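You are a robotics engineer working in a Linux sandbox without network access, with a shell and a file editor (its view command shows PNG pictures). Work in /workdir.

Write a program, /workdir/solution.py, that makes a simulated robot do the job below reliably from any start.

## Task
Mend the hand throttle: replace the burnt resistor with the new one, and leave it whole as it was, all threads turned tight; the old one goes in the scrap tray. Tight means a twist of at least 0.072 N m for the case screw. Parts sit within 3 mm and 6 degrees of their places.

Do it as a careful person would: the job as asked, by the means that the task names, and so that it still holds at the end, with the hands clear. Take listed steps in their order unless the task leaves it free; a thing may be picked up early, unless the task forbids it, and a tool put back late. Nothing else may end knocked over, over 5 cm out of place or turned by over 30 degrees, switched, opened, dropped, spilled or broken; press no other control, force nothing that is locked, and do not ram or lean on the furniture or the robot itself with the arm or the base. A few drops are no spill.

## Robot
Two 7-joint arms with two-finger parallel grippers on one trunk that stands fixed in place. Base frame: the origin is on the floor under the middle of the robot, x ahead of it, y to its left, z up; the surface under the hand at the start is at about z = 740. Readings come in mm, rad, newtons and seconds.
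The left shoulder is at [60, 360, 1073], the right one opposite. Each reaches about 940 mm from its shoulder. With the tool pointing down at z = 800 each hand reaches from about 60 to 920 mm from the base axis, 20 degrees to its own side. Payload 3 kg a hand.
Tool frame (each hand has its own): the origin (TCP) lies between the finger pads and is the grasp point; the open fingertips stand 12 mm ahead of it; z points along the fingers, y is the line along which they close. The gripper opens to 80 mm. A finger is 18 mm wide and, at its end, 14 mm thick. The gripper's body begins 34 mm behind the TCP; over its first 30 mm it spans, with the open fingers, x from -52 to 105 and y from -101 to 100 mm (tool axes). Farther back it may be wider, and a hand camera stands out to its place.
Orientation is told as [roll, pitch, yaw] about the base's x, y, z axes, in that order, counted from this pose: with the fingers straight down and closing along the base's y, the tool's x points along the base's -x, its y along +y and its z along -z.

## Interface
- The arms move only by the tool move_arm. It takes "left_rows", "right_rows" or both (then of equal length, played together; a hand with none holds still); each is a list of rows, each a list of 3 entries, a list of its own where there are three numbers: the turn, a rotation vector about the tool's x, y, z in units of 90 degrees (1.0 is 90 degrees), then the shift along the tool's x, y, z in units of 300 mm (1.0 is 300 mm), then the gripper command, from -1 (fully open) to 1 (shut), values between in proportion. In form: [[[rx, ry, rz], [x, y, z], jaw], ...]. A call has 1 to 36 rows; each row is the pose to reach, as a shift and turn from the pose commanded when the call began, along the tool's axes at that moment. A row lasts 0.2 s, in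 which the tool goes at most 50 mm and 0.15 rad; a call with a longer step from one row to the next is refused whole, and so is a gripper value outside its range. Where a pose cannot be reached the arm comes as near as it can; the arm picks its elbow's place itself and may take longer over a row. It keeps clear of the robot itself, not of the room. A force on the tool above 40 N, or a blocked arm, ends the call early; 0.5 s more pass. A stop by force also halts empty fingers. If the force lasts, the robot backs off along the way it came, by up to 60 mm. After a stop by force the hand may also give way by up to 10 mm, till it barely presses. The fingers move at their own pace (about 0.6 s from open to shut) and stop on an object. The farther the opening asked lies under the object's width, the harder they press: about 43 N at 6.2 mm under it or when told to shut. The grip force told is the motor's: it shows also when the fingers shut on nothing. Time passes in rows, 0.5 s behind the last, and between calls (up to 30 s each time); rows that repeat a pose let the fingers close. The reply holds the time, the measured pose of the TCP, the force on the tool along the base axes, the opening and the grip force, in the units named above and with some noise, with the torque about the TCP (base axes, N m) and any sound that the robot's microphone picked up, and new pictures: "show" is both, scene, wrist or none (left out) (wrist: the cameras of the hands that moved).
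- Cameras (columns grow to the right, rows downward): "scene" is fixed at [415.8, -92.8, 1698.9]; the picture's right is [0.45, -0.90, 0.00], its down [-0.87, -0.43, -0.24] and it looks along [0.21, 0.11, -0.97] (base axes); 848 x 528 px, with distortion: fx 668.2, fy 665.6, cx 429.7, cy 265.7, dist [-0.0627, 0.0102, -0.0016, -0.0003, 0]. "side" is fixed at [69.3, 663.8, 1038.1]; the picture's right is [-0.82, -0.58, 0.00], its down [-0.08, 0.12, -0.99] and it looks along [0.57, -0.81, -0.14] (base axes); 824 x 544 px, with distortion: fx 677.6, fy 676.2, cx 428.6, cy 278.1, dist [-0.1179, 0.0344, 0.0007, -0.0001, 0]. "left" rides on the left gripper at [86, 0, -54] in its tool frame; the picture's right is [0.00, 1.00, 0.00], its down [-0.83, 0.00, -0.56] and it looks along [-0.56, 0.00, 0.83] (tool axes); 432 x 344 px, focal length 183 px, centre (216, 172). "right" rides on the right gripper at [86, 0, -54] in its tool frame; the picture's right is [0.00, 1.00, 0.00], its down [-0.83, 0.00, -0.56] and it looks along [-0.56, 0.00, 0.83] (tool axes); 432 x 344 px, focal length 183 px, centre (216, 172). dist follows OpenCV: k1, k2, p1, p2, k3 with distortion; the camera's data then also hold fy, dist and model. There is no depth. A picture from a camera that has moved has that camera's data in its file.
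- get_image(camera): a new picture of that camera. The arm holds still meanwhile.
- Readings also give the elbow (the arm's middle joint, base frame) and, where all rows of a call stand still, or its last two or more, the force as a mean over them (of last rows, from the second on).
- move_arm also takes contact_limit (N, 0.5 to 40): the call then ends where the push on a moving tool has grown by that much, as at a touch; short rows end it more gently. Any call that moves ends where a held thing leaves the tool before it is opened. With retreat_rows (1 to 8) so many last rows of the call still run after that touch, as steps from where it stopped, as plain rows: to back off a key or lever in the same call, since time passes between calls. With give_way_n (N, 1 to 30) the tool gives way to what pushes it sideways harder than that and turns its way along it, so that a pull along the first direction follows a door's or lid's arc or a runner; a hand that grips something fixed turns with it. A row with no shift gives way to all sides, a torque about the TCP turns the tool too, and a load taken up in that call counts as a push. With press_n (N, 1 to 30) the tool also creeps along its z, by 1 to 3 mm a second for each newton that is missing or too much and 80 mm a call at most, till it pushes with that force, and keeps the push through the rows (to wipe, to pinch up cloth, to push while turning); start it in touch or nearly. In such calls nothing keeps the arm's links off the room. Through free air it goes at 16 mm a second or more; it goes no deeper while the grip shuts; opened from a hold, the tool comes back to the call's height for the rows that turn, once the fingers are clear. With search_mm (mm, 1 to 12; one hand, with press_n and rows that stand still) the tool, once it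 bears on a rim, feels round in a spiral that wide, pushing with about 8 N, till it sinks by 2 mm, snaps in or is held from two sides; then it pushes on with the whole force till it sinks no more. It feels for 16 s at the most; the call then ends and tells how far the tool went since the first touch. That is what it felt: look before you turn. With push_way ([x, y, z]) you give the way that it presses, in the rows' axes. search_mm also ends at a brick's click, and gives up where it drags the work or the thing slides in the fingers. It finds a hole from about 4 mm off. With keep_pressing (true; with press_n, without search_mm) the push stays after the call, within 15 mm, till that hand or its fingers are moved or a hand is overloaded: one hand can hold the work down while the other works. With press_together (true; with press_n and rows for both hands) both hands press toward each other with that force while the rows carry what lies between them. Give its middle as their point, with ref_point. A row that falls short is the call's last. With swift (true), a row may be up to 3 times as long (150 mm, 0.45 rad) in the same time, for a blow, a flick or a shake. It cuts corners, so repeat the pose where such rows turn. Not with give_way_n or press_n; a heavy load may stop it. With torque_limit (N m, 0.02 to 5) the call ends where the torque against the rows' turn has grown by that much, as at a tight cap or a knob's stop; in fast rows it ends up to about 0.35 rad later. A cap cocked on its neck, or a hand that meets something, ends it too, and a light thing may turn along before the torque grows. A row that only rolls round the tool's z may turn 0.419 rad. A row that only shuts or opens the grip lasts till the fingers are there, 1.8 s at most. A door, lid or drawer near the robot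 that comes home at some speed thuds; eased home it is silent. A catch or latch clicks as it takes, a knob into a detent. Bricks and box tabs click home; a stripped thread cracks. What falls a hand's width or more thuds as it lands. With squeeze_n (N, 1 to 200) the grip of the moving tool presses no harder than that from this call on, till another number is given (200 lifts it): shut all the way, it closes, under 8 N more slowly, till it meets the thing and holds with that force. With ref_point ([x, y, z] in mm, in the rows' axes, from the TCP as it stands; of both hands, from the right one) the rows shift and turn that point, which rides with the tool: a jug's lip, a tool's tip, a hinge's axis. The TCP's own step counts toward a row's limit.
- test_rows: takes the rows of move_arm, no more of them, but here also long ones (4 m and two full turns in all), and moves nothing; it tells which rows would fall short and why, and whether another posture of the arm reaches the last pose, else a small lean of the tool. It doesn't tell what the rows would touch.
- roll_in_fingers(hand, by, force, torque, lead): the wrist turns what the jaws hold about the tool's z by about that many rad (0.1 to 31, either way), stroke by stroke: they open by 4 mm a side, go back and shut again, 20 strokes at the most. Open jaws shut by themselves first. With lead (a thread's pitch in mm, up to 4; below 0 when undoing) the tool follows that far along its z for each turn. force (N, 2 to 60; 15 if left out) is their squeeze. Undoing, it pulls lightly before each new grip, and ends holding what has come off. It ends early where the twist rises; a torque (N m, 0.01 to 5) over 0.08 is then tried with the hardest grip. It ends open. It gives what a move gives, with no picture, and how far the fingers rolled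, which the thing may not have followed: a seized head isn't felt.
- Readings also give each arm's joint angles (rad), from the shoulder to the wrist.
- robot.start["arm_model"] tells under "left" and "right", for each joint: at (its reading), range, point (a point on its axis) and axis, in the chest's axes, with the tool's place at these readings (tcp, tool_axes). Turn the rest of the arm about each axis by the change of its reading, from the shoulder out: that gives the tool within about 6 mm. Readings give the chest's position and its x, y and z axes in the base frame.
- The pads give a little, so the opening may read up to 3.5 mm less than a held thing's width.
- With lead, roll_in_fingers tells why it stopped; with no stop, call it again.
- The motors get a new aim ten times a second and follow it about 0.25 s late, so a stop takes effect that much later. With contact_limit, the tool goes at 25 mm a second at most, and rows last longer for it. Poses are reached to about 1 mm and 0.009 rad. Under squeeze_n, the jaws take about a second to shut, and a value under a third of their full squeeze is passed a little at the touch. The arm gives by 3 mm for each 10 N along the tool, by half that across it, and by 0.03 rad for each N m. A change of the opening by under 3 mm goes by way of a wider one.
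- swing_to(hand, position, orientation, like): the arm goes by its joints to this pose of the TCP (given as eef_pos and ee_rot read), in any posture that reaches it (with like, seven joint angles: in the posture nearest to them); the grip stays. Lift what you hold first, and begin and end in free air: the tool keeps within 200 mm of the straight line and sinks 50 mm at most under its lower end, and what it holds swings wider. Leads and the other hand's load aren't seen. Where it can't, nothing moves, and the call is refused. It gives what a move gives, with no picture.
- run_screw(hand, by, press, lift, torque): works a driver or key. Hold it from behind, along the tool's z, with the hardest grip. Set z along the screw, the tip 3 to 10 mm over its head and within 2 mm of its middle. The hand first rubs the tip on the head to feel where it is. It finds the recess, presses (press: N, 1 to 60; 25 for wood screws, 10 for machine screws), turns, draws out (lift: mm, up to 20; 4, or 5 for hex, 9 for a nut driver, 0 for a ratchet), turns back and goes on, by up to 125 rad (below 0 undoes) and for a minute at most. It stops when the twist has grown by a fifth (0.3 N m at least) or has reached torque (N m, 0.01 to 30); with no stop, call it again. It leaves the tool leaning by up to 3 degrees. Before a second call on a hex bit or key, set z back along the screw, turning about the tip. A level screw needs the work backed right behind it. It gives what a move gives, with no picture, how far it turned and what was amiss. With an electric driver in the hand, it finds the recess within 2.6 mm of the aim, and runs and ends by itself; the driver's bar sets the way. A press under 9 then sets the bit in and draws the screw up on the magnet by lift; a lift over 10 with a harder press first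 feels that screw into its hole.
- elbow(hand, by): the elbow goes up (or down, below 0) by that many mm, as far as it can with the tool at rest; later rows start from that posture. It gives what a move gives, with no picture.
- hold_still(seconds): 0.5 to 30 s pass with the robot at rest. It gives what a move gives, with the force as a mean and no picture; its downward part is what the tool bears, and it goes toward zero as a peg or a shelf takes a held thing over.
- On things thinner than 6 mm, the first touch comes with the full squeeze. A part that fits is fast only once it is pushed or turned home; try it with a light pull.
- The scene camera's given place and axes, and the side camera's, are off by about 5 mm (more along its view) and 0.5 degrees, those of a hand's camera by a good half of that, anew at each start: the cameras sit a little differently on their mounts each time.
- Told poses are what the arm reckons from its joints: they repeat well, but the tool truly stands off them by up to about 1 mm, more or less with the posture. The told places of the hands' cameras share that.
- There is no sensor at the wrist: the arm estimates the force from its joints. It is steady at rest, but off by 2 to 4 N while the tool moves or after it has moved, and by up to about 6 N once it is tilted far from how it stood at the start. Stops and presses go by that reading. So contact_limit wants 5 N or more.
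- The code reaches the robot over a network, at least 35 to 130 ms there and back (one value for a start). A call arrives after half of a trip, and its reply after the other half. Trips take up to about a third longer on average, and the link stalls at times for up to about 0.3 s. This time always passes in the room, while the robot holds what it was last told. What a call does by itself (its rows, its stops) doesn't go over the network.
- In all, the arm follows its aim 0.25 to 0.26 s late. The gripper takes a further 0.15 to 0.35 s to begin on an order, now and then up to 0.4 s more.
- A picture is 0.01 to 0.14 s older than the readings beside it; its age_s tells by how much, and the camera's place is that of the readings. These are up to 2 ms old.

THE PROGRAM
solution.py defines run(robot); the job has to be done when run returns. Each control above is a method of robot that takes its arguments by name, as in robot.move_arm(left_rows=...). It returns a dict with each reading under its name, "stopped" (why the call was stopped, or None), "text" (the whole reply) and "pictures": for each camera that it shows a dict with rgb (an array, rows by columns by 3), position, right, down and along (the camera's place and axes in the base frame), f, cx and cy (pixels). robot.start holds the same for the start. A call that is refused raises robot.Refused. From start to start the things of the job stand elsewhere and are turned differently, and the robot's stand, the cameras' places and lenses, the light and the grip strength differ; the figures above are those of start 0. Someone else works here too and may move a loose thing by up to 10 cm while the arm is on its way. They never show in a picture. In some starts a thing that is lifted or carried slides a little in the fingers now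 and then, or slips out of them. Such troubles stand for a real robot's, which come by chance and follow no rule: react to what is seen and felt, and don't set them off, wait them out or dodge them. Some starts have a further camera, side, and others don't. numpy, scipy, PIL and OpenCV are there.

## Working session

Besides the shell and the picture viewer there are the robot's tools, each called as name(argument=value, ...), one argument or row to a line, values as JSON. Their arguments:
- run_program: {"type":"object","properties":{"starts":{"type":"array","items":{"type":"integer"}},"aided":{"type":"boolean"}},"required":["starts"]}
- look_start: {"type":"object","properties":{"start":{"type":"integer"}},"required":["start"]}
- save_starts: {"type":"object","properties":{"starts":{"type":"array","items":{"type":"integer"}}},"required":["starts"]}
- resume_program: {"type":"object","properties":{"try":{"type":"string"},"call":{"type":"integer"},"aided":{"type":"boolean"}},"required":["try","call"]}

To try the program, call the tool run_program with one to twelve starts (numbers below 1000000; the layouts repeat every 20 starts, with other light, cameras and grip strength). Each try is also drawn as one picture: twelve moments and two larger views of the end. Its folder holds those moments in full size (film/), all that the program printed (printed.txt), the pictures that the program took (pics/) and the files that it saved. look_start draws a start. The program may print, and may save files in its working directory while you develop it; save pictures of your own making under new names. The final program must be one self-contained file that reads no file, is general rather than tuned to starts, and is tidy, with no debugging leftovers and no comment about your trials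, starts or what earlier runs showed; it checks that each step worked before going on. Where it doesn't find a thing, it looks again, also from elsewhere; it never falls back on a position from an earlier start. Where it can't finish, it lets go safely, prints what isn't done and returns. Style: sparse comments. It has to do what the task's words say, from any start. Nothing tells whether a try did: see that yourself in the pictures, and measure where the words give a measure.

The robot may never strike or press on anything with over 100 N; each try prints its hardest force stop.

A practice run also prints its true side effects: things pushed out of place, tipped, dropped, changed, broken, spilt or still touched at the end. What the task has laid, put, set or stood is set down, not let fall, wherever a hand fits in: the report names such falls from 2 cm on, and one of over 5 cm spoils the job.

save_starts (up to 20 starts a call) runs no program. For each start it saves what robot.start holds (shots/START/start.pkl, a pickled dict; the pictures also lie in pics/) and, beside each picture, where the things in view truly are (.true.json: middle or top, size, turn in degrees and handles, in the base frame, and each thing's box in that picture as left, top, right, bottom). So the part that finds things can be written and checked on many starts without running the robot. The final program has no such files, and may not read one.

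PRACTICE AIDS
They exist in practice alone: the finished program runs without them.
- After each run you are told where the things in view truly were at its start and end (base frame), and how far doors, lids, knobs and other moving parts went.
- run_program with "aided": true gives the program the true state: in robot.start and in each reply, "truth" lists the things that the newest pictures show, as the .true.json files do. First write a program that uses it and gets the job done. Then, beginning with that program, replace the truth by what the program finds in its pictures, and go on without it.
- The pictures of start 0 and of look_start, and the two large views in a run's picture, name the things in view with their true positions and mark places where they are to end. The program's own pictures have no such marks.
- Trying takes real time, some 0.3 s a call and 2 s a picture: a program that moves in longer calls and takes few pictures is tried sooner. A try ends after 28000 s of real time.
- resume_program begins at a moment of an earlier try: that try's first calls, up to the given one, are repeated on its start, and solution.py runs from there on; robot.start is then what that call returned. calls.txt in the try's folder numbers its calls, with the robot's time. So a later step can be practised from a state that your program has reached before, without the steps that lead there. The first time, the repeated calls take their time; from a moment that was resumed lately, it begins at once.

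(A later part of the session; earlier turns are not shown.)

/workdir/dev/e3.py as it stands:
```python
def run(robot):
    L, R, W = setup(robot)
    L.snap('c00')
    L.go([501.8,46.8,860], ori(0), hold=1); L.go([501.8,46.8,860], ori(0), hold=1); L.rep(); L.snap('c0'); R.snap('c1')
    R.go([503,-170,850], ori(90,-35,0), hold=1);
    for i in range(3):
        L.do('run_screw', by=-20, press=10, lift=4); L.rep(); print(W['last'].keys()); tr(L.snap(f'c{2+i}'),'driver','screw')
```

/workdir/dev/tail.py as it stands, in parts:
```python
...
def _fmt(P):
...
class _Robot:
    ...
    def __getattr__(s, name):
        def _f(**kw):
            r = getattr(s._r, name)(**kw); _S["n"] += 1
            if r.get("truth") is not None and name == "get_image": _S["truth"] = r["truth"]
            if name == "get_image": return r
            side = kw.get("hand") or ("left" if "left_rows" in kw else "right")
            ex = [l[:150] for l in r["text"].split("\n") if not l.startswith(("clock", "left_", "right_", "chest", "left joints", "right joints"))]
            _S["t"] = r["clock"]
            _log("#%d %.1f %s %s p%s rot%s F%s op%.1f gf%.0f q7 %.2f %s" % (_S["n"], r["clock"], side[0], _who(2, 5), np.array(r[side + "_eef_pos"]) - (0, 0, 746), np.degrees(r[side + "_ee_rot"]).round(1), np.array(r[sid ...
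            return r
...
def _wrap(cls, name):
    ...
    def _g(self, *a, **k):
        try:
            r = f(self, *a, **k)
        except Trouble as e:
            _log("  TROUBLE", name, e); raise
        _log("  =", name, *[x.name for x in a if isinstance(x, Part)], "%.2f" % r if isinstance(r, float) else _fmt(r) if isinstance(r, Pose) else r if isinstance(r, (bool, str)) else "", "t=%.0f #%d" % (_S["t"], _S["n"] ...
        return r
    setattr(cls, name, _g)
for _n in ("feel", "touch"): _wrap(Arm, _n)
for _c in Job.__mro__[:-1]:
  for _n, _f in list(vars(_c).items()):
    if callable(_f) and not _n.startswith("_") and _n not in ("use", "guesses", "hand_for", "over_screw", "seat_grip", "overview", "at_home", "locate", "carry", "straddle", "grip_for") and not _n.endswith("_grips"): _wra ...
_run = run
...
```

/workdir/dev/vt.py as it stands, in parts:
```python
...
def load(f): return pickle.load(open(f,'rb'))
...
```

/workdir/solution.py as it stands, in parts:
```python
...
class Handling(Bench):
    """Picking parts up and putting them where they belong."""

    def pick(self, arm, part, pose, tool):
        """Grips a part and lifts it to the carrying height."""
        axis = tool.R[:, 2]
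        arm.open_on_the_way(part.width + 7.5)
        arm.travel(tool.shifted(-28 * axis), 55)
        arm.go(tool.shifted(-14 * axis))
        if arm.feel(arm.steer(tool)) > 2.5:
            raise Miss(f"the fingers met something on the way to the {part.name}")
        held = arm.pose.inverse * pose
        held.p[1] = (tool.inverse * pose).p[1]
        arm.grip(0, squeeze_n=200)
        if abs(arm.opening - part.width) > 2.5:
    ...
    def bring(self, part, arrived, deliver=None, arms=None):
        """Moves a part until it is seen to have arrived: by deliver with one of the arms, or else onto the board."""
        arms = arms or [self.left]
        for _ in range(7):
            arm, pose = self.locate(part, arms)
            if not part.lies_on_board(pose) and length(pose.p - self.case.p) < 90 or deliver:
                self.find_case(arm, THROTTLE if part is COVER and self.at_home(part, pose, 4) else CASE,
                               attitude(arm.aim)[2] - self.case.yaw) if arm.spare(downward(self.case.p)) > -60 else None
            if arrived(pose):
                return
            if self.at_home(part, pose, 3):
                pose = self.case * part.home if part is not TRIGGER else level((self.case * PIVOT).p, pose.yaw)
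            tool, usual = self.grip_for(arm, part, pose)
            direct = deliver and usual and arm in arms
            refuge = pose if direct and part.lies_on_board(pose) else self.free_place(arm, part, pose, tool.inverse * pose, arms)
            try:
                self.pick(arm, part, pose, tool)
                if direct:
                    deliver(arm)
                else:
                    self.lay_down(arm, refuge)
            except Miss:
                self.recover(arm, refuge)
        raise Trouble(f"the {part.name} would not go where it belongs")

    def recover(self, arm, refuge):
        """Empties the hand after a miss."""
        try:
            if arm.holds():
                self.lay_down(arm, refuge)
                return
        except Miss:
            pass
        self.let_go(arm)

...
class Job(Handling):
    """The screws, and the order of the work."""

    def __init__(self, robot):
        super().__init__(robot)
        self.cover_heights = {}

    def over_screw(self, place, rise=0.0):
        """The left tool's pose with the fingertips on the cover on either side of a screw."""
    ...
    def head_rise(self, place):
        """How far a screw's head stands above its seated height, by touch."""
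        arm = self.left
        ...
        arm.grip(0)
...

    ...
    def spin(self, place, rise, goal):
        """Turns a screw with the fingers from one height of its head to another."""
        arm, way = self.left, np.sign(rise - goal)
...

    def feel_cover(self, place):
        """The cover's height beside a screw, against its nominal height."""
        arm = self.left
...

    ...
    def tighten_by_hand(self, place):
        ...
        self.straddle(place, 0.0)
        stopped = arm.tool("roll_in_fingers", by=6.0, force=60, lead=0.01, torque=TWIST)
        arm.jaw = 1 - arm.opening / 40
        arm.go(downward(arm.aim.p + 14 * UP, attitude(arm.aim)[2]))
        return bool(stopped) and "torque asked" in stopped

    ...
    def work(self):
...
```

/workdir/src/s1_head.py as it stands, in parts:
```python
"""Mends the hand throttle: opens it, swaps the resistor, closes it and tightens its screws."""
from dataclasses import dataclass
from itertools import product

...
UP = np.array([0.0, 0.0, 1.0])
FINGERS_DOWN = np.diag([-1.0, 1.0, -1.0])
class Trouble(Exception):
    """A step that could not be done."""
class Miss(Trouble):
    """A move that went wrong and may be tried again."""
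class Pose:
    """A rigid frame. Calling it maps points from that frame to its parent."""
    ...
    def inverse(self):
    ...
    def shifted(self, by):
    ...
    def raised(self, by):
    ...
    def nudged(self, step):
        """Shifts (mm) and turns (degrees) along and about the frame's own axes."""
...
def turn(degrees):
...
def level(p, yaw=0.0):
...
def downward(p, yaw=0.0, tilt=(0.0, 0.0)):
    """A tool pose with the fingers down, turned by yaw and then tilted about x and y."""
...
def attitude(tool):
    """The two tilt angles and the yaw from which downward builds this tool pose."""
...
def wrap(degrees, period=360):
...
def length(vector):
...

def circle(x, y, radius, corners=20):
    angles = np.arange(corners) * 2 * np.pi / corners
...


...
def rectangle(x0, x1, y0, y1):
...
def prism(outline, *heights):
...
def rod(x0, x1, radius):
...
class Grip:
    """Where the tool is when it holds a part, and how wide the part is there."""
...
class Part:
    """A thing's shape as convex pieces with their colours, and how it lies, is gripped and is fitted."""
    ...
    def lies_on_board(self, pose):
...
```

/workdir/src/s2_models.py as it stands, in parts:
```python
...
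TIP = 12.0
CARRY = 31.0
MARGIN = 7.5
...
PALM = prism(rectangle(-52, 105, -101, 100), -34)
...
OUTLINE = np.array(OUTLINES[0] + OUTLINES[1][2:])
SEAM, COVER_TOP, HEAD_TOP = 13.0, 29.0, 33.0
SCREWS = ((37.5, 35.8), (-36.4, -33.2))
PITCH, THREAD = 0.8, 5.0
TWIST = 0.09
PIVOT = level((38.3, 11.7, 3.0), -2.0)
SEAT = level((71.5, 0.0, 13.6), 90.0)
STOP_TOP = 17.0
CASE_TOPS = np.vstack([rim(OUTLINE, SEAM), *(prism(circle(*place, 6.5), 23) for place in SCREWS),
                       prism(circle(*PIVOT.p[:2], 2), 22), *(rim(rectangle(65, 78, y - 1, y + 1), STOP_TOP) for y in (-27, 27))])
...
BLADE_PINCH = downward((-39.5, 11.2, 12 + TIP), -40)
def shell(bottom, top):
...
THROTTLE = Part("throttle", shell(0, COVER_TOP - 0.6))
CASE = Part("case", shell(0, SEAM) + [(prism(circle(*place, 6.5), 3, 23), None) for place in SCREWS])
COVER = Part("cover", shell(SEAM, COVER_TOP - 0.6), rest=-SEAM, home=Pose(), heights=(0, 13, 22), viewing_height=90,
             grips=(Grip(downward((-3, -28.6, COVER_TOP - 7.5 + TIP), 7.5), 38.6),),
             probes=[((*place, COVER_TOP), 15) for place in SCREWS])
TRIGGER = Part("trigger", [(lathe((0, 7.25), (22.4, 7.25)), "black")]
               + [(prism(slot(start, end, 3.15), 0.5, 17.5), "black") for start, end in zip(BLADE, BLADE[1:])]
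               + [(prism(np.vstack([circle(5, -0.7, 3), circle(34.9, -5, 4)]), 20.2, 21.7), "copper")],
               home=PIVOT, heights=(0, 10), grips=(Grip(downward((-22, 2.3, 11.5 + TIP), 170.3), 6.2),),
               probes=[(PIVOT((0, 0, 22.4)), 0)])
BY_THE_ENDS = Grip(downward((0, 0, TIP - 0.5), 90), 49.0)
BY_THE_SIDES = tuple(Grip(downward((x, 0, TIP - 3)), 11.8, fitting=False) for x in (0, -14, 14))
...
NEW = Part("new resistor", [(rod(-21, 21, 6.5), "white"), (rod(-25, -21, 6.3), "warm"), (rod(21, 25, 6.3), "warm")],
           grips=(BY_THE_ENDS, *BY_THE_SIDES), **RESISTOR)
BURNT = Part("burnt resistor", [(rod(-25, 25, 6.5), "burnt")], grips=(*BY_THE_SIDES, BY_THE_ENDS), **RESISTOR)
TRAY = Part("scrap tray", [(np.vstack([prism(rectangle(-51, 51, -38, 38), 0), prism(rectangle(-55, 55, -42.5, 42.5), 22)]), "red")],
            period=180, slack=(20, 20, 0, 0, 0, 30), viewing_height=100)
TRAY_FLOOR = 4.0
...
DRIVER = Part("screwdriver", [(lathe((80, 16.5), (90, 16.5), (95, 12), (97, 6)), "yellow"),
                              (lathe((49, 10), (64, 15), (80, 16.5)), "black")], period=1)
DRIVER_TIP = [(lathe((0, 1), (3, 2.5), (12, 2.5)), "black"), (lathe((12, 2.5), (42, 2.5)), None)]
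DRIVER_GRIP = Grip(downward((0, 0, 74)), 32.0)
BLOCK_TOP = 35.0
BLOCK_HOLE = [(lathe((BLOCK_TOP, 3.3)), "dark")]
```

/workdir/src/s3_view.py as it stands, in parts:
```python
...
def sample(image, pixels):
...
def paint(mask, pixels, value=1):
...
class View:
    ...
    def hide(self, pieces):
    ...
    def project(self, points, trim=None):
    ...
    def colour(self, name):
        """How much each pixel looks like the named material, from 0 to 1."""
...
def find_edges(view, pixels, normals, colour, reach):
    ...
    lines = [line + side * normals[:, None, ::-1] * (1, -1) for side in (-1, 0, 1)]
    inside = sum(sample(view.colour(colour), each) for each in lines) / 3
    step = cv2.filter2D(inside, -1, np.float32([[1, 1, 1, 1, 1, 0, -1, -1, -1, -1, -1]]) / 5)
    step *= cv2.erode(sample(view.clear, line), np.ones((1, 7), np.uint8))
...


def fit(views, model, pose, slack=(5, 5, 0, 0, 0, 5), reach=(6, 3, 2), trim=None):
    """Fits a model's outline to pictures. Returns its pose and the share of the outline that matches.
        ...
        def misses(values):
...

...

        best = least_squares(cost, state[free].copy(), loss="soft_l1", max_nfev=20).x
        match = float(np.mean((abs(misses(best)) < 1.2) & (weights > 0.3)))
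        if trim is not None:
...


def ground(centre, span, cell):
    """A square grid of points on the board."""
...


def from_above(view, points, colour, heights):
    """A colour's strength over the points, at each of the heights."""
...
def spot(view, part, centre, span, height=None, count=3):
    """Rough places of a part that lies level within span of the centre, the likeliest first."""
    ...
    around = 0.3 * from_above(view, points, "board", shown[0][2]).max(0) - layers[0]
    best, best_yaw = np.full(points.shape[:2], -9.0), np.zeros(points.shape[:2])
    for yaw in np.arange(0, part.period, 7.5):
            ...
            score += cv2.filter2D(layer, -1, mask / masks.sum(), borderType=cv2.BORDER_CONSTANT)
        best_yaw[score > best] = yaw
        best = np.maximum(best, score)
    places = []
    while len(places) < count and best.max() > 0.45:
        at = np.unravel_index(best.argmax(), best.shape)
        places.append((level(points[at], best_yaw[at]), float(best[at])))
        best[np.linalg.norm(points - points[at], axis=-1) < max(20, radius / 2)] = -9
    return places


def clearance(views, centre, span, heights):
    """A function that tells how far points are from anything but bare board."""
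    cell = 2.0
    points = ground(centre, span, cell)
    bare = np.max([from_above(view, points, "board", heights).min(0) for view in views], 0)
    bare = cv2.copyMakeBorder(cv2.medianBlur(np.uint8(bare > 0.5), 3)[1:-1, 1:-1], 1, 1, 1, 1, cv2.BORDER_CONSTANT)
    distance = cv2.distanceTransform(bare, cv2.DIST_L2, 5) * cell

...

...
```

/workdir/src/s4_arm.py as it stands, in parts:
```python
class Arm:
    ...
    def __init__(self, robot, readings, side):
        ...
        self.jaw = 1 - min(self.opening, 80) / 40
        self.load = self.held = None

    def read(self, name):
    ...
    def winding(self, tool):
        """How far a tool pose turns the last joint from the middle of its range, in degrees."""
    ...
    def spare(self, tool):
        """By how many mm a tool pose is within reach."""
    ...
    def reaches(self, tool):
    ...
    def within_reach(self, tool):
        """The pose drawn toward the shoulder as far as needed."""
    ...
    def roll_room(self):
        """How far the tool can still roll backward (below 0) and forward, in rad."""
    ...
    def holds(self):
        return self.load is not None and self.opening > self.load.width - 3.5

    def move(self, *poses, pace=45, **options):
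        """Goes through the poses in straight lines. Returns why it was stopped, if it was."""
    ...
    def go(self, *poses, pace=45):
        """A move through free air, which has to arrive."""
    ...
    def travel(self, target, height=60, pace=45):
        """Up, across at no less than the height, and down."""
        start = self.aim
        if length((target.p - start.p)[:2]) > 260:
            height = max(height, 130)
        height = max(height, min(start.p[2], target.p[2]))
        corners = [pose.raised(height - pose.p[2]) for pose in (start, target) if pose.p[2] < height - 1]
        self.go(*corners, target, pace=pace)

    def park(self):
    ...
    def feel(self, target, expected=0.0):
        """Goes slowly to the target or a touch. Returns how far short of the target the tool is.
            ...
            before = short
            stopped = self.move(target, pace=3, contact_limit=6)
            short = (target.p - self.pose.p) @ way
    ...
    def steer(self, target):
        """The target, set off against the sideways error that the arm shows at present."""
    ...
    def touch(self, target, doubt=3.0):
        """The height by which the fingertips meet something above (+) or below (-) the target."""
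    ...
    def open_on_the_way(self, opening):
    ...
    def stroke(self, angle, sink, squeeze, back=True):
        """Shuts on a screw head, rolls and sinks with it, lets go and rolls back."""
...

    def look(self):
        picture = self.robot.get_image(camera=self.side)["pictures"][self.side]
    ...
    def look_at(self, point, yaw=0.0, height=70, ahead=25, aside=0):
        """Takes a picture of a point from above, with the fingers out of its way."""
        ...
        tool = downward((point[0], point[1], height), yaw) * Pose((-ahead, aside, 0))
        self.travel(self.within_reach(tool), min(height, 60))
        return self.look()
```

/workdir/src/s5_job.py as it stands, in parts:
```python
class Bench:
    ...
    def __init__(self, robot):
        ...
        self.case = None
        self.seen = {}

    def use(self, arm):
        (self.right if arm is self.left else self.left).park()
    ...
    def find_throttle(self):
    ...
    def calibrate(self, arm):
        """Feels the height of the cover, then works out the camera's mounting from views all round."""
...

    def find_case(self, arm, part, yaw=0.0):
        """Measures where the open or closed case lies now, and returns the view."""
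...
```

View /workdir/m0.png

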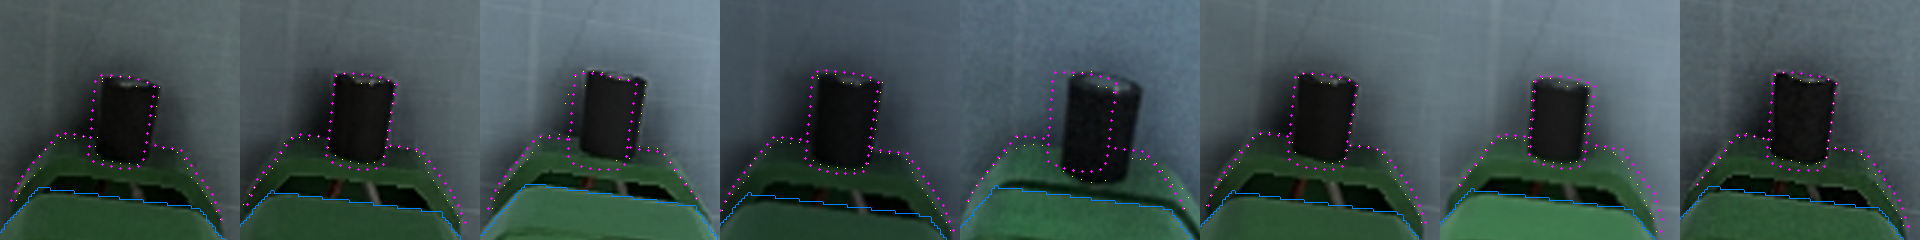

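```bash
cd /workdir; python3 - <<'E'
s=open('src/s2_models.py').read()
s=s.replace('''CASE = Part("case", shell(0, SEAM) + [(prism(circle(*place, 6.5), 3, 23), None) for place in SCREWS])''',
'''CASE = Part("case", shell(0, SEAM) + [(rod(-72, -59, 5) + (0, -37.1, 7.2), "black")]
            + [(prism(circle(*place, 6.5), 3, 23), None) for place in SCREWS])''')
open('src/s2_models.py','w').write(s)

s=open('src/s3_view.py').read()
s=s.replace('''def clearance(views, centre, span, heights):
    """A function that tells how far points are from anything but bare board."""
    cell = 2.0
    points = ground(centre, span, cell)
    bare = np.max([from_above(view, points, "board", heights).min(0) for view in views], 0)
    bare = cv2.copyMakeBorder(cv2.medianBlur(np.uint8(bare > 0.5), 3)[1:-1, 1:-1], 1, 1, 1, 1, cv2.BORDER_CONSTANT)
''','''def bare_board(views, points, ignored=None):
    """Which points of a grid have nothing standing on them, but for the ignored convex piece."""
    bare = np.zeros(points.shape[:2], bool)
    for view in views:
        board = view.colour("board") * view.clear
        if ignored is not None:
            paint(board, view.project(ignored))
        bare |= np.min([sample(board, view.project(points + z * UP)) for z in (1, 14)], 0) > 0.5
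    return cv2.medianBlur(np.uint8(bare), 3)


def clearance(views, centre, span):
    """A function that tells how far points are from anything but bare board."""
    cell = 2.0
    points = ground(centre, span, cell)
    bare = cv2.copyMakeBorder(bare_board(views, points)[1:-1, 1:-1], 1, 1, 1, 1, cv2.BORDER_CONSTANT)
''')
s=s.replace('''def circle(''','''def circle(''')
s=s.replace('''def ground(centre, span, cell):''','''def best(fits):
    return max(fits, key=lambda each: each[1])


def inside(outline, points, margin=0.0):
    outline = np.float32(outline)
    return np.array([cv2.pointPolygonTest(outline, (float(x), float(y)), True) > -margin for x, y in points[:, :2]], bool)


def ground(centre, span, cell):''')
s=s.replace('''        best = least_squares(cost, state[free].copy(), loss="soft_l1", max_nfev=20).x
        match = float(np.mean((abs(misses(best)) < 1.2) & (weights > 0.3)))''','''        solution = least_squares(cost, state[free].copy(), loss="soft_l1", max_nfev=20).x
        match = float(np.mean((abs(misses(solution)) < 1.2) & (weights > 0.3)))''')
s=s.replace("    inside = sum(sample(view.colour(colour), each) for each in lines) / 3\n    step = cv2.filter2D(inside,","    strength = sum(sample(view.colour(colour), each) for each in lines) / 3\n    step = cv2.filter2D(strength,")
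s=s.replace("best, best_yaw = np.full","scores, yaws = np.full").replace("best_yaw[score > best] = yaw\n        best = np.maximum(best, score)","yaws[score > scores] = yaw\n        scores = np.maximum(scores, score)")
s=s.replace("best.max() > 0.45","scores.max() > 0.45").replace("best.argmax(), best.shape","scores.argmax(), scores.shape").replace("best_yaw[at]), float(best[at])","yaws[at]), float(scores[at])").replace("        best[np.linalg","        scores[np.linalg")
open('src/s3_view.py','w').write(s)

s=open('src/s4_arm.py').read()
s=s.replace("self.load = self.held = None","self.load = self.held = None\n        self.width = 0.0")
s=s.replace("self.opening > self.load.width - 3.5","self.opening > self.width - 3.5")
s=s.replace('''        start = self.aim
        if length((target.p - start.p)[:2]) > 260:
            height = max(height, 130)
        height = max(height, min(start.p[2], target.p[2]))
''','''        start = self.aim
        if not self.load and length((target.p - start.p)[:2]) > 260:
            height = max(height, 130)
        height = max(height, start.p[2], target.p[2])
''')
s=s.replace("stopped = self.move(target, pace=3, contact_limit=6)","stopped = self.move(target, pace=2.2, contact_limit=6)")
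s=s.replace('''    def look(self):''','''    def pinch(self, tool, width, margin=MARGIN):
        """Comes down on either side of a thing and shuts on it."""
        axis = tool.R[:, 2]
        self.open_on_the_way(width + margin)
        self.travel(tool.shifted(-30 * axis), 55)
        self.go(tool.shifted(-15 * axis))
        if self.feel(self.steer(tool)) > 2.5:
            raise Miss("the fingers met something on their way down")
        self.grip(0, squeeze_n=200)
        if abs(self.opening - width) > 1.5 + 0.08 * width:
            raise Miss("the fingers did not close on what they should")
        self.width = self.opening

    def let_go(self, rise=25):
        """Opens a little and draws back along the fingers."""
        self.load = None
        if self.jaw == 1:
            self.grip(max(self.opening, self.width) + MARGIN)
        self.go(self.aim.shifted(-rise * self.aim.R[:, 2]), pace=10)

    def look(self):''')
s=s.replace("self.travel(self.within_reach(tool), min(height, 60))","self.travel(self.within_reach(tool))")
open('src/s4_arm.py','w').write(s)

s=open('src/s5_job.py').read()
i=s.index("    def find_case(")
s=s[:i]+'''    def see_case(self, arm, part, height=85, yaw=-10):
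        """Measures where the open or closed case lies now. Returns whether it was recognised."""
        view = arm.look_at(self.case(THROTTLE.middle), self.case.yaw + yaw, height)
        pose, match = fit([view], part.pieces, self.case, reach=(8, 4, 2))
        if match < 0.5:
            places = [place for place, _ in spot(view, part, self.case.p, 130, count=2)]
            for place in sorted(places, key=lambda place: length(place.p - self.case.p))[:1]:
                pose, match = fit([view], part.pieces, place, reach=(8, 4, 2))
                match -= 0.1
        if match >= 0.5:
            self.case = pose
        return match >= 0.5

    def find_case(self, arm, part):
        for height, yaw in ((85, -10), (110, -50 * arm.sign), (200, 0)):
            if self.see_case(arm, part, height, yaw):
                return
        raise Trouble(f"the {part.name} was not found")

    def overview(self, arm, side):
        return arm.look_at(self.case((10, side, 0)), self.case.yaw, 200, ahead=30)

    def guesses(self, part):
        """Rough places of a part: where it was last, then from one lookout after another."""
        if part in self.seen:
            yield self.seen[part]
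        lookouts = [(self.right, -150), (self.left, 130), (self.right, -300), (self.left, 280), (self.left, 0)]
        for arm, side in lookouts:
            view = self.overview(self.use(arm), side)
            for pose, score in spot(view, part, self.case((0, side, 0)), 330, count=2):
                if score > 0.55:
                    yield pose

    def over_case(self, point, margin=0.0):
        return inside(OUTLINE, self.case.inverse([point]), margin)[0]

    def explain(self, views, part, guess):
        """The best fit near a guess, with the benefit of the doubt for lying flat or in its own place."""
        fits = [fit(views, part.pieces, guess, part.slack)]
        pose = fits[0][0]
        if not self.over_case(pose(part.middle)):
            flat, match = fit(views, part.pieces, part.flat(pose), (8, 8, 0, 0, 0, 8))
            fits.append((flat, match + 0.1))
        elif part.home:
            home = self.case * part.home
            homely, match = fit(views, part.pieces, home, (1.5, 1.5, 1, 0, 0, 15 if part is TRIGGER else 2), (4, 2))
            if length(homely.p - home.p) < 2.5:
                fits.append((level(home.p, homely.yaw), match + 0.2))
        return best(fits)

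    def measure(self, arm, part, guess):
        """The pose of a part at or near the guess and how well it matches, from two pictures close by."""
        if part is COVER and length((guess.p - self.case.p)[:2]) < 50:
            self.see_case(arm, THROTTLE)
        elif part.home and arm.spare(downward(self.case.p)) > -80:
            self.find_case(arm, CASE)
        for _ in range(3):
            self.views = [arm.look_at(guess(part.middle), self.case.yaw - 10 - extra * arm.sign, part.viewing_height, ahead=15)
                          for extra in (90, 0)]
            pose, match = self.explain(self.views, part, guess)
            if match < 0.8:
                roughs = [rough for height in part.heights for rough, _ in spot(self.views[1], part, guess.p, 150, part.rest + height, 2)]
                pose, match = best([(pose, match)] + [self.explain(self.views, part, rough) for rough in roughs])
            if match < 0.45 or length((pose.p - guess.p)[:2]) < 30:
                break
            guess = pose
        return pose, match

    def arms_for(self, tool):
        """The arms that reach a tool pose, the left one first unless it has to stretch."""
        arms = sorted(self.arms, key=lambda arm: -min(arm.spare(tool), 25))
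        return arms[:1] + [arm for arm in arms[1:] if arm.spare(tool) > 15]

    def locate(self, part, liked):
        """Finds a part, if possible with one of the liked arms. Returns the arm that saw it and its pose."""
        doubtful = []
        for guess in chain(self.guesses(part), (pose for pose, _ in doubtful)):
            able = self.arms_for(downward(guess(part.middle) + TIP * UP))
            arm = self.use(next((arm for arm in liked if arm in able), able[0]))
            pose, match = self.measure(arm, part, guess)
            again = any(length(pose.p - other.p) < 5 for other, _ in doubtful)
            if match > (0.5 if again else 0.7):
                self.seen[part] = pose
                return arm, pose
            if match > 0.5 and len(doubtful) < 4:
                doubtful.append((pose, match))
        raise Trouble(f"the {part.name} was not found")

    def clutter(self, part, pose):
        """Points on top of whatever stands near a part that has just been measured."""
        points = ground(pose.p, 66, 3)
        swollen = np.vstack([pose(part.corners) + step for step in product((-1.5, 1.5), repeat=3)])
        points = points[bare_board(self.views, points, swollen) == 0]
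        points = points[~inside(OUTLINE, self.case.inverse(points), 3)]
        return np.vstack([points + 20 * UP, self.case(CASE_TOPS)])

    def free_place(self, arm, part, pose, held, arms):
        """The nearest place with room for the part and the fingers, which the arms all reach."""
        side = float(np.clip(self.case.inverse(pose.p)[1] + 100 * arm.sign, -150, 150))
        views = [self.overview(arm, side), arm.look_at(self.case((30, side / 2, 0)), self.case.yaw - 60 * arm.sign, 150)]
        room = clearance(views, self.case.p, 400)
        fingers = [grip.tool(prism(rectangle(-9, 9, -grip.width / 2 - 20, grip.width / 2 + 20), 0)) for grip in part.grips]
        hull = cv2.convexHull(np.vstack([part.corners, *fingers])[:, :2].astype(np.float32))[:, 0]
        shape = ground((0, 0), 100, 8).reshape(-1, 3)
        shape = np.vstack([shape[inside(hull, shape)], prism(hull, 0)])
        places = ground(self.case.p, 320, 10).reshape(-1, 3) + part.rest * UP
        options = []
        for extra in (0, -30, 30, -60, 60):
            turned = level((0, 0, 0), pose.yaw + extra)
            gap = room(places[:, None] + turned(shape)).min(1)
            cost = np.linalg.norm(places - pose.p, axis=1) + abs(extra) + 8 * np.maximum(0, 25 - gap)
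            options += [(cost[k], turned.shifted(places[k])) for k in np.flatnonzero(gap > 6)]
        for _, place in sorted(options, key=lambda option: option[0]):
            tool = place * held.inverse
            ahead, aside, _ = self.case.inverse(tool.p)
            if ahead < 60 and aside < 150 and arm.reaches(tool) and all(each.spare(downward(tool.p)) > 40 for each in arms):
                return place
        raise Trouble(f"there is no room to lay the {part.name} down")
'''
s=s.replace("        self.seen = {}\n","        self.seen = {}\n        self.views = []\n")
open('src/s5_job.py','w').write(s)
s=open('src/s1_head.py').read()
s=s.replace("from itertools import product","from itertools import chain, product")
open('src/s1_head.py','w').write(s)
E
cat > src/s6_parts.py <<'E'


class Handling(Bench):
    """Picking parts up and putting them where they belong."""

    def grips(self, arm, part, pose, grips, clutter=None):
        """The ways in which an arm can hold a part at a pose, each with a cost for awkwardness."""
        if part.period == 180:
            pose = Pose(pose.p, turn((0, 0, pose.yaw)) @ turn((0, -np.degrees(np.arcsin(pose.R[2, 0])), 0)))
        options = []
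        for (rank, grip), flip, pitch in product(enumerate(grips), (0, 180), (0, -8, 8, -16, 16, -24, 24)):
            for roll in (0, -13, 13) if grip in BY_THE_SIDES else (0,):
                middle = (0, 0, TIP - 3 * (part is not COVER) - 7 * (part is COVER))
                tool = pose * grip.tool * level(middle, flip) * Pose(R=turn((roll, pitch, 0))) * Pose(np.negative(middle))
                reach = (grip.width + MARGIN) / 2 + 14
                tool = tool.raised(max(0.0, 1.2 - tool(prism(rectangle(-9, 9, -reach, reach), TIP))[:, 2].min()))
                palm = tool(PALM)
                if palm[:, 2].min() < 25 or arm.spare(tool) < 2 or abs(arm.winding(tool)) > 145:
                    continue
                cost = 3 * rank + flip / 30 + abs(pitch) + abs(roll) / 2 + 2 * max(0, 12 - arm.spare(tool))
                cost += 0.3 * max(0, self.case.inverse(palm)[:, 0].max() - 185) + 0.5 * max(0, abs(arm.winding(tool)) - 115)
                if clutter is not None:
                    x, y, z = tool.inverse(clutter).T
                    gap = np.max([abs(x) - 9, abs(y) - reach, grip.width / 2 - abs(y), 3 * (z - TIP)], 0).min()
                    cost += 12 * max(0, 3 - gap)
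                options.append((cost, Grip(tool, grip.width, grip.fitting)))
        return options

    def choose_grip(self, arm, part, pose, failed):
        options = self.grips(arm, part, pose, part.grips, self.clutter(part, pose) if part.period == 180 else None)
        if not options:
            raise Trouble(f"the {part.name} is out of reach")

        def cost(option):
            offsets = [option[1].tool.inverse * tool for tool in failed]
            repeats = sum(length(offset.p) < 6 and abs(wrap(offset.yaw, 180)) < 30 for offset in offsets)
            return option[0] + 25 * repeats + 20 * (part is NEW and not option[1].fitting)

        return min(options, key=cost)[1]

    def pick(self, arm, part, pose, grip):
        """Grips a part and lifts it to the carrying height."""
        arm.pinch(grip.tool, grip.width)
        arm.load, arm.held = part, grip.tool.inverse * pose
        arm.held.p[[0, 2]] += (arm.pose.inverse * grip.tool).p[[0, 2]]
        arm.go(arm.aim.raised(max(CARRY - pose(part.corners)[:, 2].min(), 10)), pace=7)

    def has_slid(self, arm, view):
        """Whether the part is seen to have slid in the fingers; if so, its hold is measured anew."""
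        model = [(arm.held(corners), colour) for corners, colour in arm.load.pieces]
        _, unmoved = fit([view], model, view.tool, (1.5, 1, 1.5, 0, 1.5, 1), (2,))
        if unmoved > 0.75:
            return False
        pose, match = best(fit([view], model, view.tool.nudged((0, 0, 0, 0, pitch, 0)), (8, 1, 8, 1, 12, 2)) for pitch in (0, -12, 12))
        held = view.tool.inverse * pose * arm.held
        moved = np.linalg.norm(held(arm.load.corners) - arm.held(arm.load.corners), axis=1).max()
        if match < max(0.6, unmoved + 0.2) or moved < 3:
            return False
        arm.held = held
        return True

    def carry(self, arm, place):
        """Takes the held part to above a place. Returns the view from there."""
        tool = place * arm.held.inverse
        arm.travel(tool.raised(max(CARRY - place(arm.load.corners)[:, 2].min(), 10)), 0, pace=30)
        return arm.look()

    def lower(self, arm, place, stages=(8,), press=0.0, doubt=2.0):
        """Lowers the held part to the place. Returns whether it got there."""
        tool = place * arm.held.inverse
        for height in stages:
            if arm.feel(arm.steer(tool.raised(height))) > 2:
                return False
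            if arm.load is TRIGGER and self.has_slid(arm, arm.look()):
                return False
        short = arm.feel(arm.steer(tool.raised(-press)), expected=press + 1.5)
        if short > 0.7:
            arm.move(arm.aim.raised(arm.pose.p[2] - arm.aim.p[2]))
        return short < press + doubt

    def set_down(self, arm, place, **how):
        if self.has_slid(arm, self.carry(arm, place)):
            self.carry(arm, place)
        if not self.lower(arm, place, **how):
            raise Miss(f"the {arm.load.name} did not go all the way down")
        self.release(arm)

    def release(self, arm):
        if arm.load:
            self.seen[arm.load] = arm.pose * arm.held
        arm.let_go()

    def recover(self, arm, refuge):
        """Empties the hand after a miss."""
        try:
            if arm.holds():
                self.set_down(arm, refuge, stages=(), press=3, doubt=30)
                return
        except Miss:
            pass
        self.release(arm)

    def at_home(self, part, pose):
        offset = (self.case * part.home).inverse * pose
        slope = np.degrees(np.arcsin(abs(pose.R[2, 0]))) if part.period == 180 else offset.lean
        return length(offset.p) < 3.5 and slope < 6 and abs(wrap(offset.yaw, part.period)) < 20

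    def sits(self, arm, part, pose):
        """Whether a part is seen in its place, and is felt to be all the way down."""
        if not self.at_home(part, pose):
            return False
        for point, opening in part.probes:
            target = downward(self.case(point) + TIP * UP, self.case.yaw)
            arm.open_on_the_way(opening)
            arm.travel(target.raised(14), 55)
            rise = arm.touch(target, doubt=6)
            arm.go(target.raised(20))
            if abs(rise) > 1.5:
                return False
        return True

    def bring(self, part, arms, arrived, deliver=None, lifted=None):
        """Moves a part until it has arrived: by deliver with one of the arms, or else onto the board."""
        failed = []
        for _ in range(8):
            arm, pose = self.locate(part, arms)
            if arrived(arm, pose):
                return
            if self.at_home(part, pose):
                pose = self.case * part.home
            grip = self.choose_grip(arm, part, pose, failed)
            direct = deliver and arm in arms and (part is BURNT or grip.fitting and part.lies_on_board(pose))
            refuge = pose if direct and part.lies_on_board(pose) else self.free_place(arm, part, pose, grip.tool.inverse * pose, arms[:1])
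            try:
                failed.append(grip.tool)
                self.pick(arm, part, pose, grip)
                failed.pop()
                if lifted and not lifted(arm, pose):
                    continue
                if direct:
                    deliver(arm)
                else:
                    self.set_down(arm, refuge, press=1.5, doubt=4)
            except Miss:
                self.recover(arm, refuge)
        raise Trouble(f"the {part.name} would not go where it belongs")

    def home_arms(self, part):
        return self.arms_for(self.case * part.home * part.grips[0].tool)

    def put_back(self, part, **how):
        self.bring(part, self.home_arms(part), lambda arm, pose: self.sits(arm, part, pose),
                   lambda arm: self.set_down(arm, self.case * part.home, **how))

    def set_trigger(self, shell):
        """Turns the trigger on its pin to its rest, by shutting the fingers on its blade there."""
        arm = self.use(self.home_arms(TRIGGER)[0])
        self.find_case(arm, shell)
        for angle in (0, -8, 0, 8, 0):
            try:
                arm.pinch(self.case * PIVOT * level((0, 0, 0), angle) * BLADE_PINCH, TRIGGER.grips[0].width, 13)
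                done = angle == 0
            except Miss:
                done = False
            arm.let_go()
            if done:
                return
        raise Trouble("the trigger could not be set straight")

    def take_trigger_out(self):
        self.set_trigger(CASE)
        self.seen[TRIGGER] = self.case * PIVOT
        self.bring(TRIGGER, self.home_arms(TRIGGER), lambda arm, pose: TRIGGER.lies_on_board(pose))

    def scrap_burnt(self):
        arms = [self.right, self.left]

        def arrived(arm, pose):
            tray, match = fit(self.views, TRAY.pieces, self.seen[TRAY], TRAY.slack)
            return match > 0.5 and bool(np.all(abs(tray.inverse(pose.p)) < (47, 35, 16)))

        def deliver(arm):
            for _ in range(3):
                tray = self.seen[TRAY]
                place = downward(tray.p, attitude(arm.aim)[2]) * arm.held
                place = level(tray((0, 0, TRAY_FLOOR + BURNT.rest)), place.yaw)
                if not arm.reaches(place * arm.held.inverse):
                    break
                view = self.carry(arm, place)
                view.hide([view.tool(arm.held(BURNT.corners))])
                guesses = [tray] + [pose for pose, _ in spot(view, TRAY, tray.p, 170, count=1)]
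                pose, match = best(fit([view], TRAY.pieces, guess, TRAY.slack, (10, 5, 2)) for guess in guesses)
                if match < 0.5:
                    break
                self.seen[TRAY] = pose
                if length(pose.p - tray.p) < 6:
                    if self.lower(arm, place, press=3, doubt=4):
                        return self.release(arm)
                    break
            self.recover(arm, self.refuge)
            find_tray()

        def find_tray():
            _, tray = self.locate(TRAY, [self.right, self.left])
            arms[:] = sorted(self.arms_for(downward(tray.p + 20 * UP)), key=lambda arm: arm.sign)

        find_tray()
        self.seen[BURNT] = self.case * SEAT
        self.bring(BURNT, arms, arrived, deliver)

    def fit_new(self):
        def deliver(arm):
            seat = self.case * SEAT
            seat = seat.raised(STOP_TOP + 0.3 - (seat * BY_THE_ENDS.tool)((0, 0, TIP))[2])
            options = self.grips(arm, NEW, seat, [BY_THE_ENDS])
            if not options:
                raise Miss("the cradle is out of reach")
            facing = min(options, key=lambda option: option[0])[1].tool * arm.held
            self.has_slid(arm, self.carry(arm, Pose(seat.p, facing.R)))
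            for shift in (0, 1.3, -1.3):
                place = Pose(seat((shift, 0, 0)), facing.R)
                self.carry(arm, place)
                if self.lower(arm, place, (9,), 0, 3.2):
                    return self.release(arm)
            raise Miss("the new resistor did not go between its stops")

        self.bring(NEW, self.home_arms(NEW), lambda arm, pose: self.sits(arm, NEW, pose), deliver)
E
python3 - <<'E'
s=open('/workdir/src/s6_parts.py').read()
s=s.replace('''            refuge = pose if direct and part.lies_on_board(pose) else self.free_place(arm, part, pose, grip.tool.inverse * pose, arms[:1])
''','''            stays = direct and part.lies_on_board(pose)
            self.refuge = pose if stays else self.free_place(arm, part, pose, grip.tool.inverse * pose, arms[:1])
''').replace("self.set_down(arm, refuge, press=1.5, doubt=4)","self.set_down(arm, self.refuge, press=1.5, doubt=4)").replace("self.recover(arm, refuge)","self.recover(arm)").replace("self.recover(arm, self.refuge)","self.recover(arm)")
s=s.replace("def recover(self, arm, refuge):","def recover(self, arm):").replace("self.set_down(arm, refuge, stages=()","self.set_down(arm, self.refuge, stages=()")
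s=s.replace('''    """Picking parts up and putting them where they belong."""
''','''    """Picking parts up and putting them where they belong."""

    def __init__(self, robot):
        super().__init__(robot)
        self.refuge = None
''')
open('/workdir/src/s6_parts.py','w').write(s)
E
cat > src/s7_screws.py <<'E'


class Job(Handling):
    """The screws, and the order of the work."""

    def over_screw(self, arm, place, rise):
        """The tool's pose with the fingertips that high above the cover on either side of a screw."""
        return downward(self.case((*place, COVER_TOP + TIP + rise)), attitude(arm.aim)[2])

    def screw_arm(self, place):
        return self.use(self.arms_for(downward(self.case((*place, COVER_TOP + TIP))))[0])

    def feel_cover(self, arm, place):
        """The cover's height beside a screw, against its nominal height."""
        self.find_case(arm, THROTTLE)
        arm.open_on_the_way(15)
        arm.travel(self.over_screw(arm, place, 14), 55)
        return arm.touch(self.over_screw(arm, place, 0))

    def head_rise(self, arm, place, base):
        """How far a screw's head stands above its seated height, by touch."""
        arm.go(self.over_screw(arm, place, 14))
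        arm.grip(0)
        rise = arm.touch(self.over_screw(arm, place, HEAD_TOP - COVER_TOP + 2.5), doubt=4) + 2.5
        arm.go(self.over_screw(arm, place, 14))
        return rise - base

    def straddle(self, arm, place, height):
        arm.grip(15)
        target = self.over_screw(arm, place, height + 1.3)
        arm.go(target.raised(6))
        arm.go(arm.steer(target), pace=4)

    def spin(self, arm, place, base, rise, goal):
        """Turns a screw with the fingers from one height of its head to another."""
        way = np.sign(rise - goal)
        arm.roll(arm.roll_room()[int(way < 0)])
        self.straddle(arm, place, base + rise)
        left_over = abs(rise - goal) / PITCH * 2 * np.pi
        while left_over > 0.3:
            angle = min(left_over, abs(arm.roll_room()[int(way > 0)]))
            left_over -= angle
            sunk = rise - np.clip(rise - way * angle / (2 * np.pi) * PITCH, 0, THREAD)
            rise -= sunk
            if arm.stroke(way * angle, sunk, 200 if way < 0 else 34, back=left_over > 0.3):
                break
        arm.grip(15)
        arm.go(arm.aim.raised(10))

    def run_screw(self, place, goal, done):
        """Spins a screw until its head is felt at a height that will do. Returns the arm and the cover's height."""
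        arm = self.screw_arm(place)
        for _ in range(4):
            base = self.feel_cover(arm, place)
            self.spin(arm, place, base, float(np.clip(self.head_rise(arm, place, base), 0, THREAD)), goal)
            if done(self.head_rise(arm, place, base)):
                return arm, base
        raise Trouble("a screw would not turn in its thread")

    def undo_screws(self):
        for place in SCREWS:
            self.run_screw(place, THREAD + 0.8, lambda rise: rise > THREAD - 0.9)

    def take_cover_off(self):
        tries = []

        def arrived(arm, pose):
            if tries and self.at_home(COVER, pose):
                self.undo_screws()
                self.use(arm)
            tries.append(pose)
            return COVER.lies_on_board(pose)

        def lifted(arm, pose):
            """Puts the cover down again if the case hangs from it."""
            if len(tries) > 3 or not self.at_home(COVER, pose):
                return True
            view, cover = arm.look(), arm.pose * arm.held
            view.hide([cover(corners) for corners, _ in COVER.pieces])
            stayed, hangs = (fit([view], CASE.pieces, self.case.raised(rise), (2, 2, 0, 0, 0, 1), (3, 2))[1]
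                             for rise in (0, cover.p[2] - THREAD))
            if hangs > stayed:
                self.lower(arm, pose, (), 1)
                self.release(arm)
            return hangs <= stayed

        self.seen[COVER] = self.case
        self.bring(COVER, self.home_arms(COVER), arrived, lifted=lifted)

    def tighten_by_hand(self, place):
        """Runs a screw in. Returns whether the fingers were strong enough to bring it up to its twist."""
        arm, base = self.run_screw(place, -0.4, lambda rise: rise < 0.7)
        arm.roll(arm.roll_room()[0] + 1.0)
        self.straddle(arm, place, base)
        stopped = arm.tool("roll_in_fingers", by=6.0, force=60, lead=0.01, torque=TWIST)
        arm.jaw = 1 - arm.opening / 40
        arm.go(downward(arm.aim.p + 14 * UP, attitude(arm.aim)[2]))
        return "torque asked" in (stopped or "")

    def find_driver(self, arm):
        for side in (280, 200, 380, 100):
            for guess, _ in spot(self.overview(arm, side), DRIVER, self.case((0, side, 0)), 180, count=2):
                views = [arm.look_at(guess.p, self.case.yaw + yaw, 150, ahead=25) for yaw in (-90, 0)]
                handle = DRIVER_GRIP.tool.p
                model = [(corners - handle, colour) for corners, colour in DRIVER.pieces]
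                pose, match = fit(views, model, level(guess.p + handle), (20, 20, 0, 4, 4, 0), (12, 6, 3, 3))
                if match > 0.4:
                    return pose * Pose(-handle)
        raise Trouble("the screwdriver was not found")

    def find_tip(self, arm, view):
        """Measures where the tip of the held screwdriver is."""
        tip = view.tool * arm.held
        fits = [fit([view], DRIVER_TIP, tip.nudged((x, 0, 0, 0, 0, 0)), (12, 8, 0, 0, 0, 0), (6, 3, 2)) for x in (0, -6, 6)]
        pose, match = best(fits)
        if match > 0.5:
            point = view.tool.inverse(pose.p)
            axis = np.cross(UP, point / length(point))
            arm.held = Pose(point, turn(np.degrees(axis)) @ FINGERS_DOWN)

    def hover(self, arm, point, height):
        """Holds the tool upright with the screwdriver's tip above a point. Returns the view from there."""
        tool = downward((0, 0, 0), self.case.yaw)
        arm.travel(tool.shifted(point + height * UP - tool(arm.held.p)), 0, pace=30)
        return arm.look()

    def tighten_with_driver(self, arm, place):
        head = self.case((*place, HEAD_TOP))
        for _ in range(3):
            self.find_tip(arm, self.hover(arm, self.case((place[0] - 20, 70, 0)), 50))
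            self.hover(arm, head, 17)
            self.hover(arm, head, 6)
            stopped = arm.tool("run_screw", by=3.0, press=10, lift=4, torque=TWIST + 0.01)
            arm.go(arm.aim.raised(15))
            if "torque" in (stopped or ""):
                return
        raise Trouble("a screw could not be brought up to its twist")

    def return_driver(self, arm, hole):
        for _ in range(3):
            view = self.hover(arm, hole, BLOCK_TOP + 25)
            self.find_tip(arm, view)
            pose, match = fit([view], BLOCK_HOLE, level(hole), (8, 8, 0, 0, 0, 0), (8, 4, 2))
            place = level(pose.p if match > 0.6 else hole, (arm.aim * arm.held).yaw)
            arm.go((place * arm.held.inverse).raised(BLOCK_TOP + 8))
            if self.lower(arm, place, (BLOCK_TOP + 3, BLOCK_TOP - 10), 0, 5):
                arm.width += 12
                return arm.let_go(45)
        raise Trouble("the screwdriver would not go back into its block")

    def tighten_screws(self):
        slack = [place for place in SCREWS if not self.tighten_by_hand(place)]
        if not slack:
            return
        arm = self.use(self.left)
        self.find_case(arm, THROTTLE)
        driver = self.find_driver(arm)
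        hole = driver((0, 0, BLOCK_TOP / 2)) * (1, 1, 0)
        tool = downward(driver(DRIVER_GRIP.tool.p), self.case.yaw)
        arm.open_on_the_way(60)
        arm.travel(tool.raised(45))
        arm.pinch(tool, DRIVER_GRIP.width, 28)
        arm.load, arm.held = DRIVER, arm.pose.inverse * driver
        arm.go(arm.aim.raised(BLOCK_TOP + 25), pace=7)
        view = arm.look()
        self.find_tip(arm, view)
        try:
            for place in slack:
                self.tighten_with_driver(arm, place)
        finally:
            if arm.holds():
                self.return_driver(arm, hole)

    def get_ready(self):
        self.find_throttle()
        self.calibrate(self.right)
        self.calibrate(self.left)

    def steps(self):
        return [("find the throttle", self.get_ready),
                ("undo the screws", self.undo_screws),
                ("take the cover off", self.take_cover_off),
                ("take the trigger out", self.take_trigger_out),
                ("scrap the burnt resistor", self.scrap_burnt),
                ("fit the new resistor", self.fit_new),
                ("put the trigger back", lambda: self.put_back(TRIGGER, stages=(22, 13))),
                ("put the cover back", lambda: self.put_back(COVER, stages=(15, 6), press=2)),
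                ("tighten the screws", self.tighten_screws),
                ("set the trigger straight", lambda: self.set_trigger(THROTTLE))]

    def clear_hands(self):
        for arm in self.arms:
            with suppress(Trouble, self.robot.Refused):
                if arm.load:
                    self.recover(arm)
                arm.park()


def run(robot):
    job = Job(robot)
    steps = job.steps()
    try:
        while steps:
            steps[0][1]()
            steps.pop(0)
    except (Trouble, robot.Refused) as trouble:
        print(f"Stopped because {trouble}. Not done: {', '.join(name for name, _ in steps)}.")
    job.clear_hands()
E
sed -i 's/^from dataclasses import dataclass/from contextlib import suppress\nfrom dataclasses import dataclass/' src/s1_head.py
python3 - <<'E'
s=open('/workdir/dev/tail.py').read()
s=s.replace('''for _n in ("feel", "touch"): _wrap(Arm, _n)''','''for _n in ("feel", "touch", "pinch"): _wrap(Arm, _n)''')
s=s.replace('''("use", "guesses", "hand_for", "over_screw", "seat_grip", "overview", "at_home", "locate", "carry", "straddle", "grip_for")''','''("use", "guesses", "arms_for", "home_arms", "screw_arm", "over_screw", "over_case", "overview", "at_home", "locate", "carry", "straddle", "grips", "clutter", "explain", "steps", "hover", "release", "find_case")''')
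s=s.replace('''_fmt(r) if isinstance(r, Pose) else r if isinstance(r, (bool, str)) else ""''','''_fmt(r) if isinstance(r, Pose) else r if isinstance(r, (bool, np.bool_, str)) else "%s %s w%.0f" % (r.tool.p, attitude(r.tool).round(), r.width) if isinstance(r, Grip) else "%s m%.2f" % (_fmt(r[0]), r[1]) if isinstance(r, tuple) and isinstance(r[0], Pose) else ""''')
s=s.replace('''            ex = [l[:150]''','''            ex = [l[:330]''')
open('/workdir/dev/tail.py','w').write(s)
E
dev/build.sh; python3 -m pyflakes solution.py 2>/dev/null | head
```

```text
1349 solution.py
```

```bash
cd /workdir; wc -l src/*; python3 -c "
import solution as s
print([n for n in dir(s.Job) if not n.startswith('_')])"; sed -n '/def calibrate/,/def see_case/p' src/s5_job.py | tail -12; grep -n "part.grip\b\|part.width\|\.grip)" src/*.py
```

```text
  149 src/s1_head.py
   64 src/s2_models.py
  239 src/s3_view.py
  212 src/s4_arm.py
  175 src/s5_job.py
  232 src/s6_parts.py
  208 src/s7_screws.py
 1279 total
['arms_for', 'at_home', 'bring', 'calibrate', 'carry', 'choose_grip', 'clear_hands', 'clutter', 'explain', 'feel_cover', 'find_case', 'find_driver', 'find_throttle', 'find_tip', 'fit_new', 'free_place', 'get_ready', 'grips', 'guesses', 'has_slid', 'head_rise', 'home_arms', 'hover', 'locate', 'lower', 'measure', 'over_case', 'over_screw', 'overview', 'pick', 'put_back', 'recover', 'release', 'return_driver', 'run_screw', 'scrap_burnt', 'screw_arm', 'see_case', 'set_down', 'set_trigger', 'sits', 'spin', 'steps', 'straddle', 'take_cover_off', 'take_trigger_out', 'tighten_by_hand', 'tighten_screws', 'tighten_with_driver', 'undo_screws', 'use']
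        for _ in range(3):
            views = [arm.look_at(self.case(THROTTLE.middle), self.case.yaw + arm.sign * yaw, height, ahead, arm.sign * aside)
                     for yaw, height, ahead, aside in CALIBRATION_VIEWS]
            pose, match = fit(views, THROTTLE.pieces, self.case, (15, 15, 0, 0, 0, 15), (10, 6, 3, 2, 2), arm.trim)
            if match > 0.7:
                self.case = pose
                return
            arm.trim[:] = 0
            self.find_case(arm, THROTTLE)
        raise Trouble(f"the {arm.side} camera could not be set up")

    def see_case(self, arm, part, height=85, yaw=-10):
```

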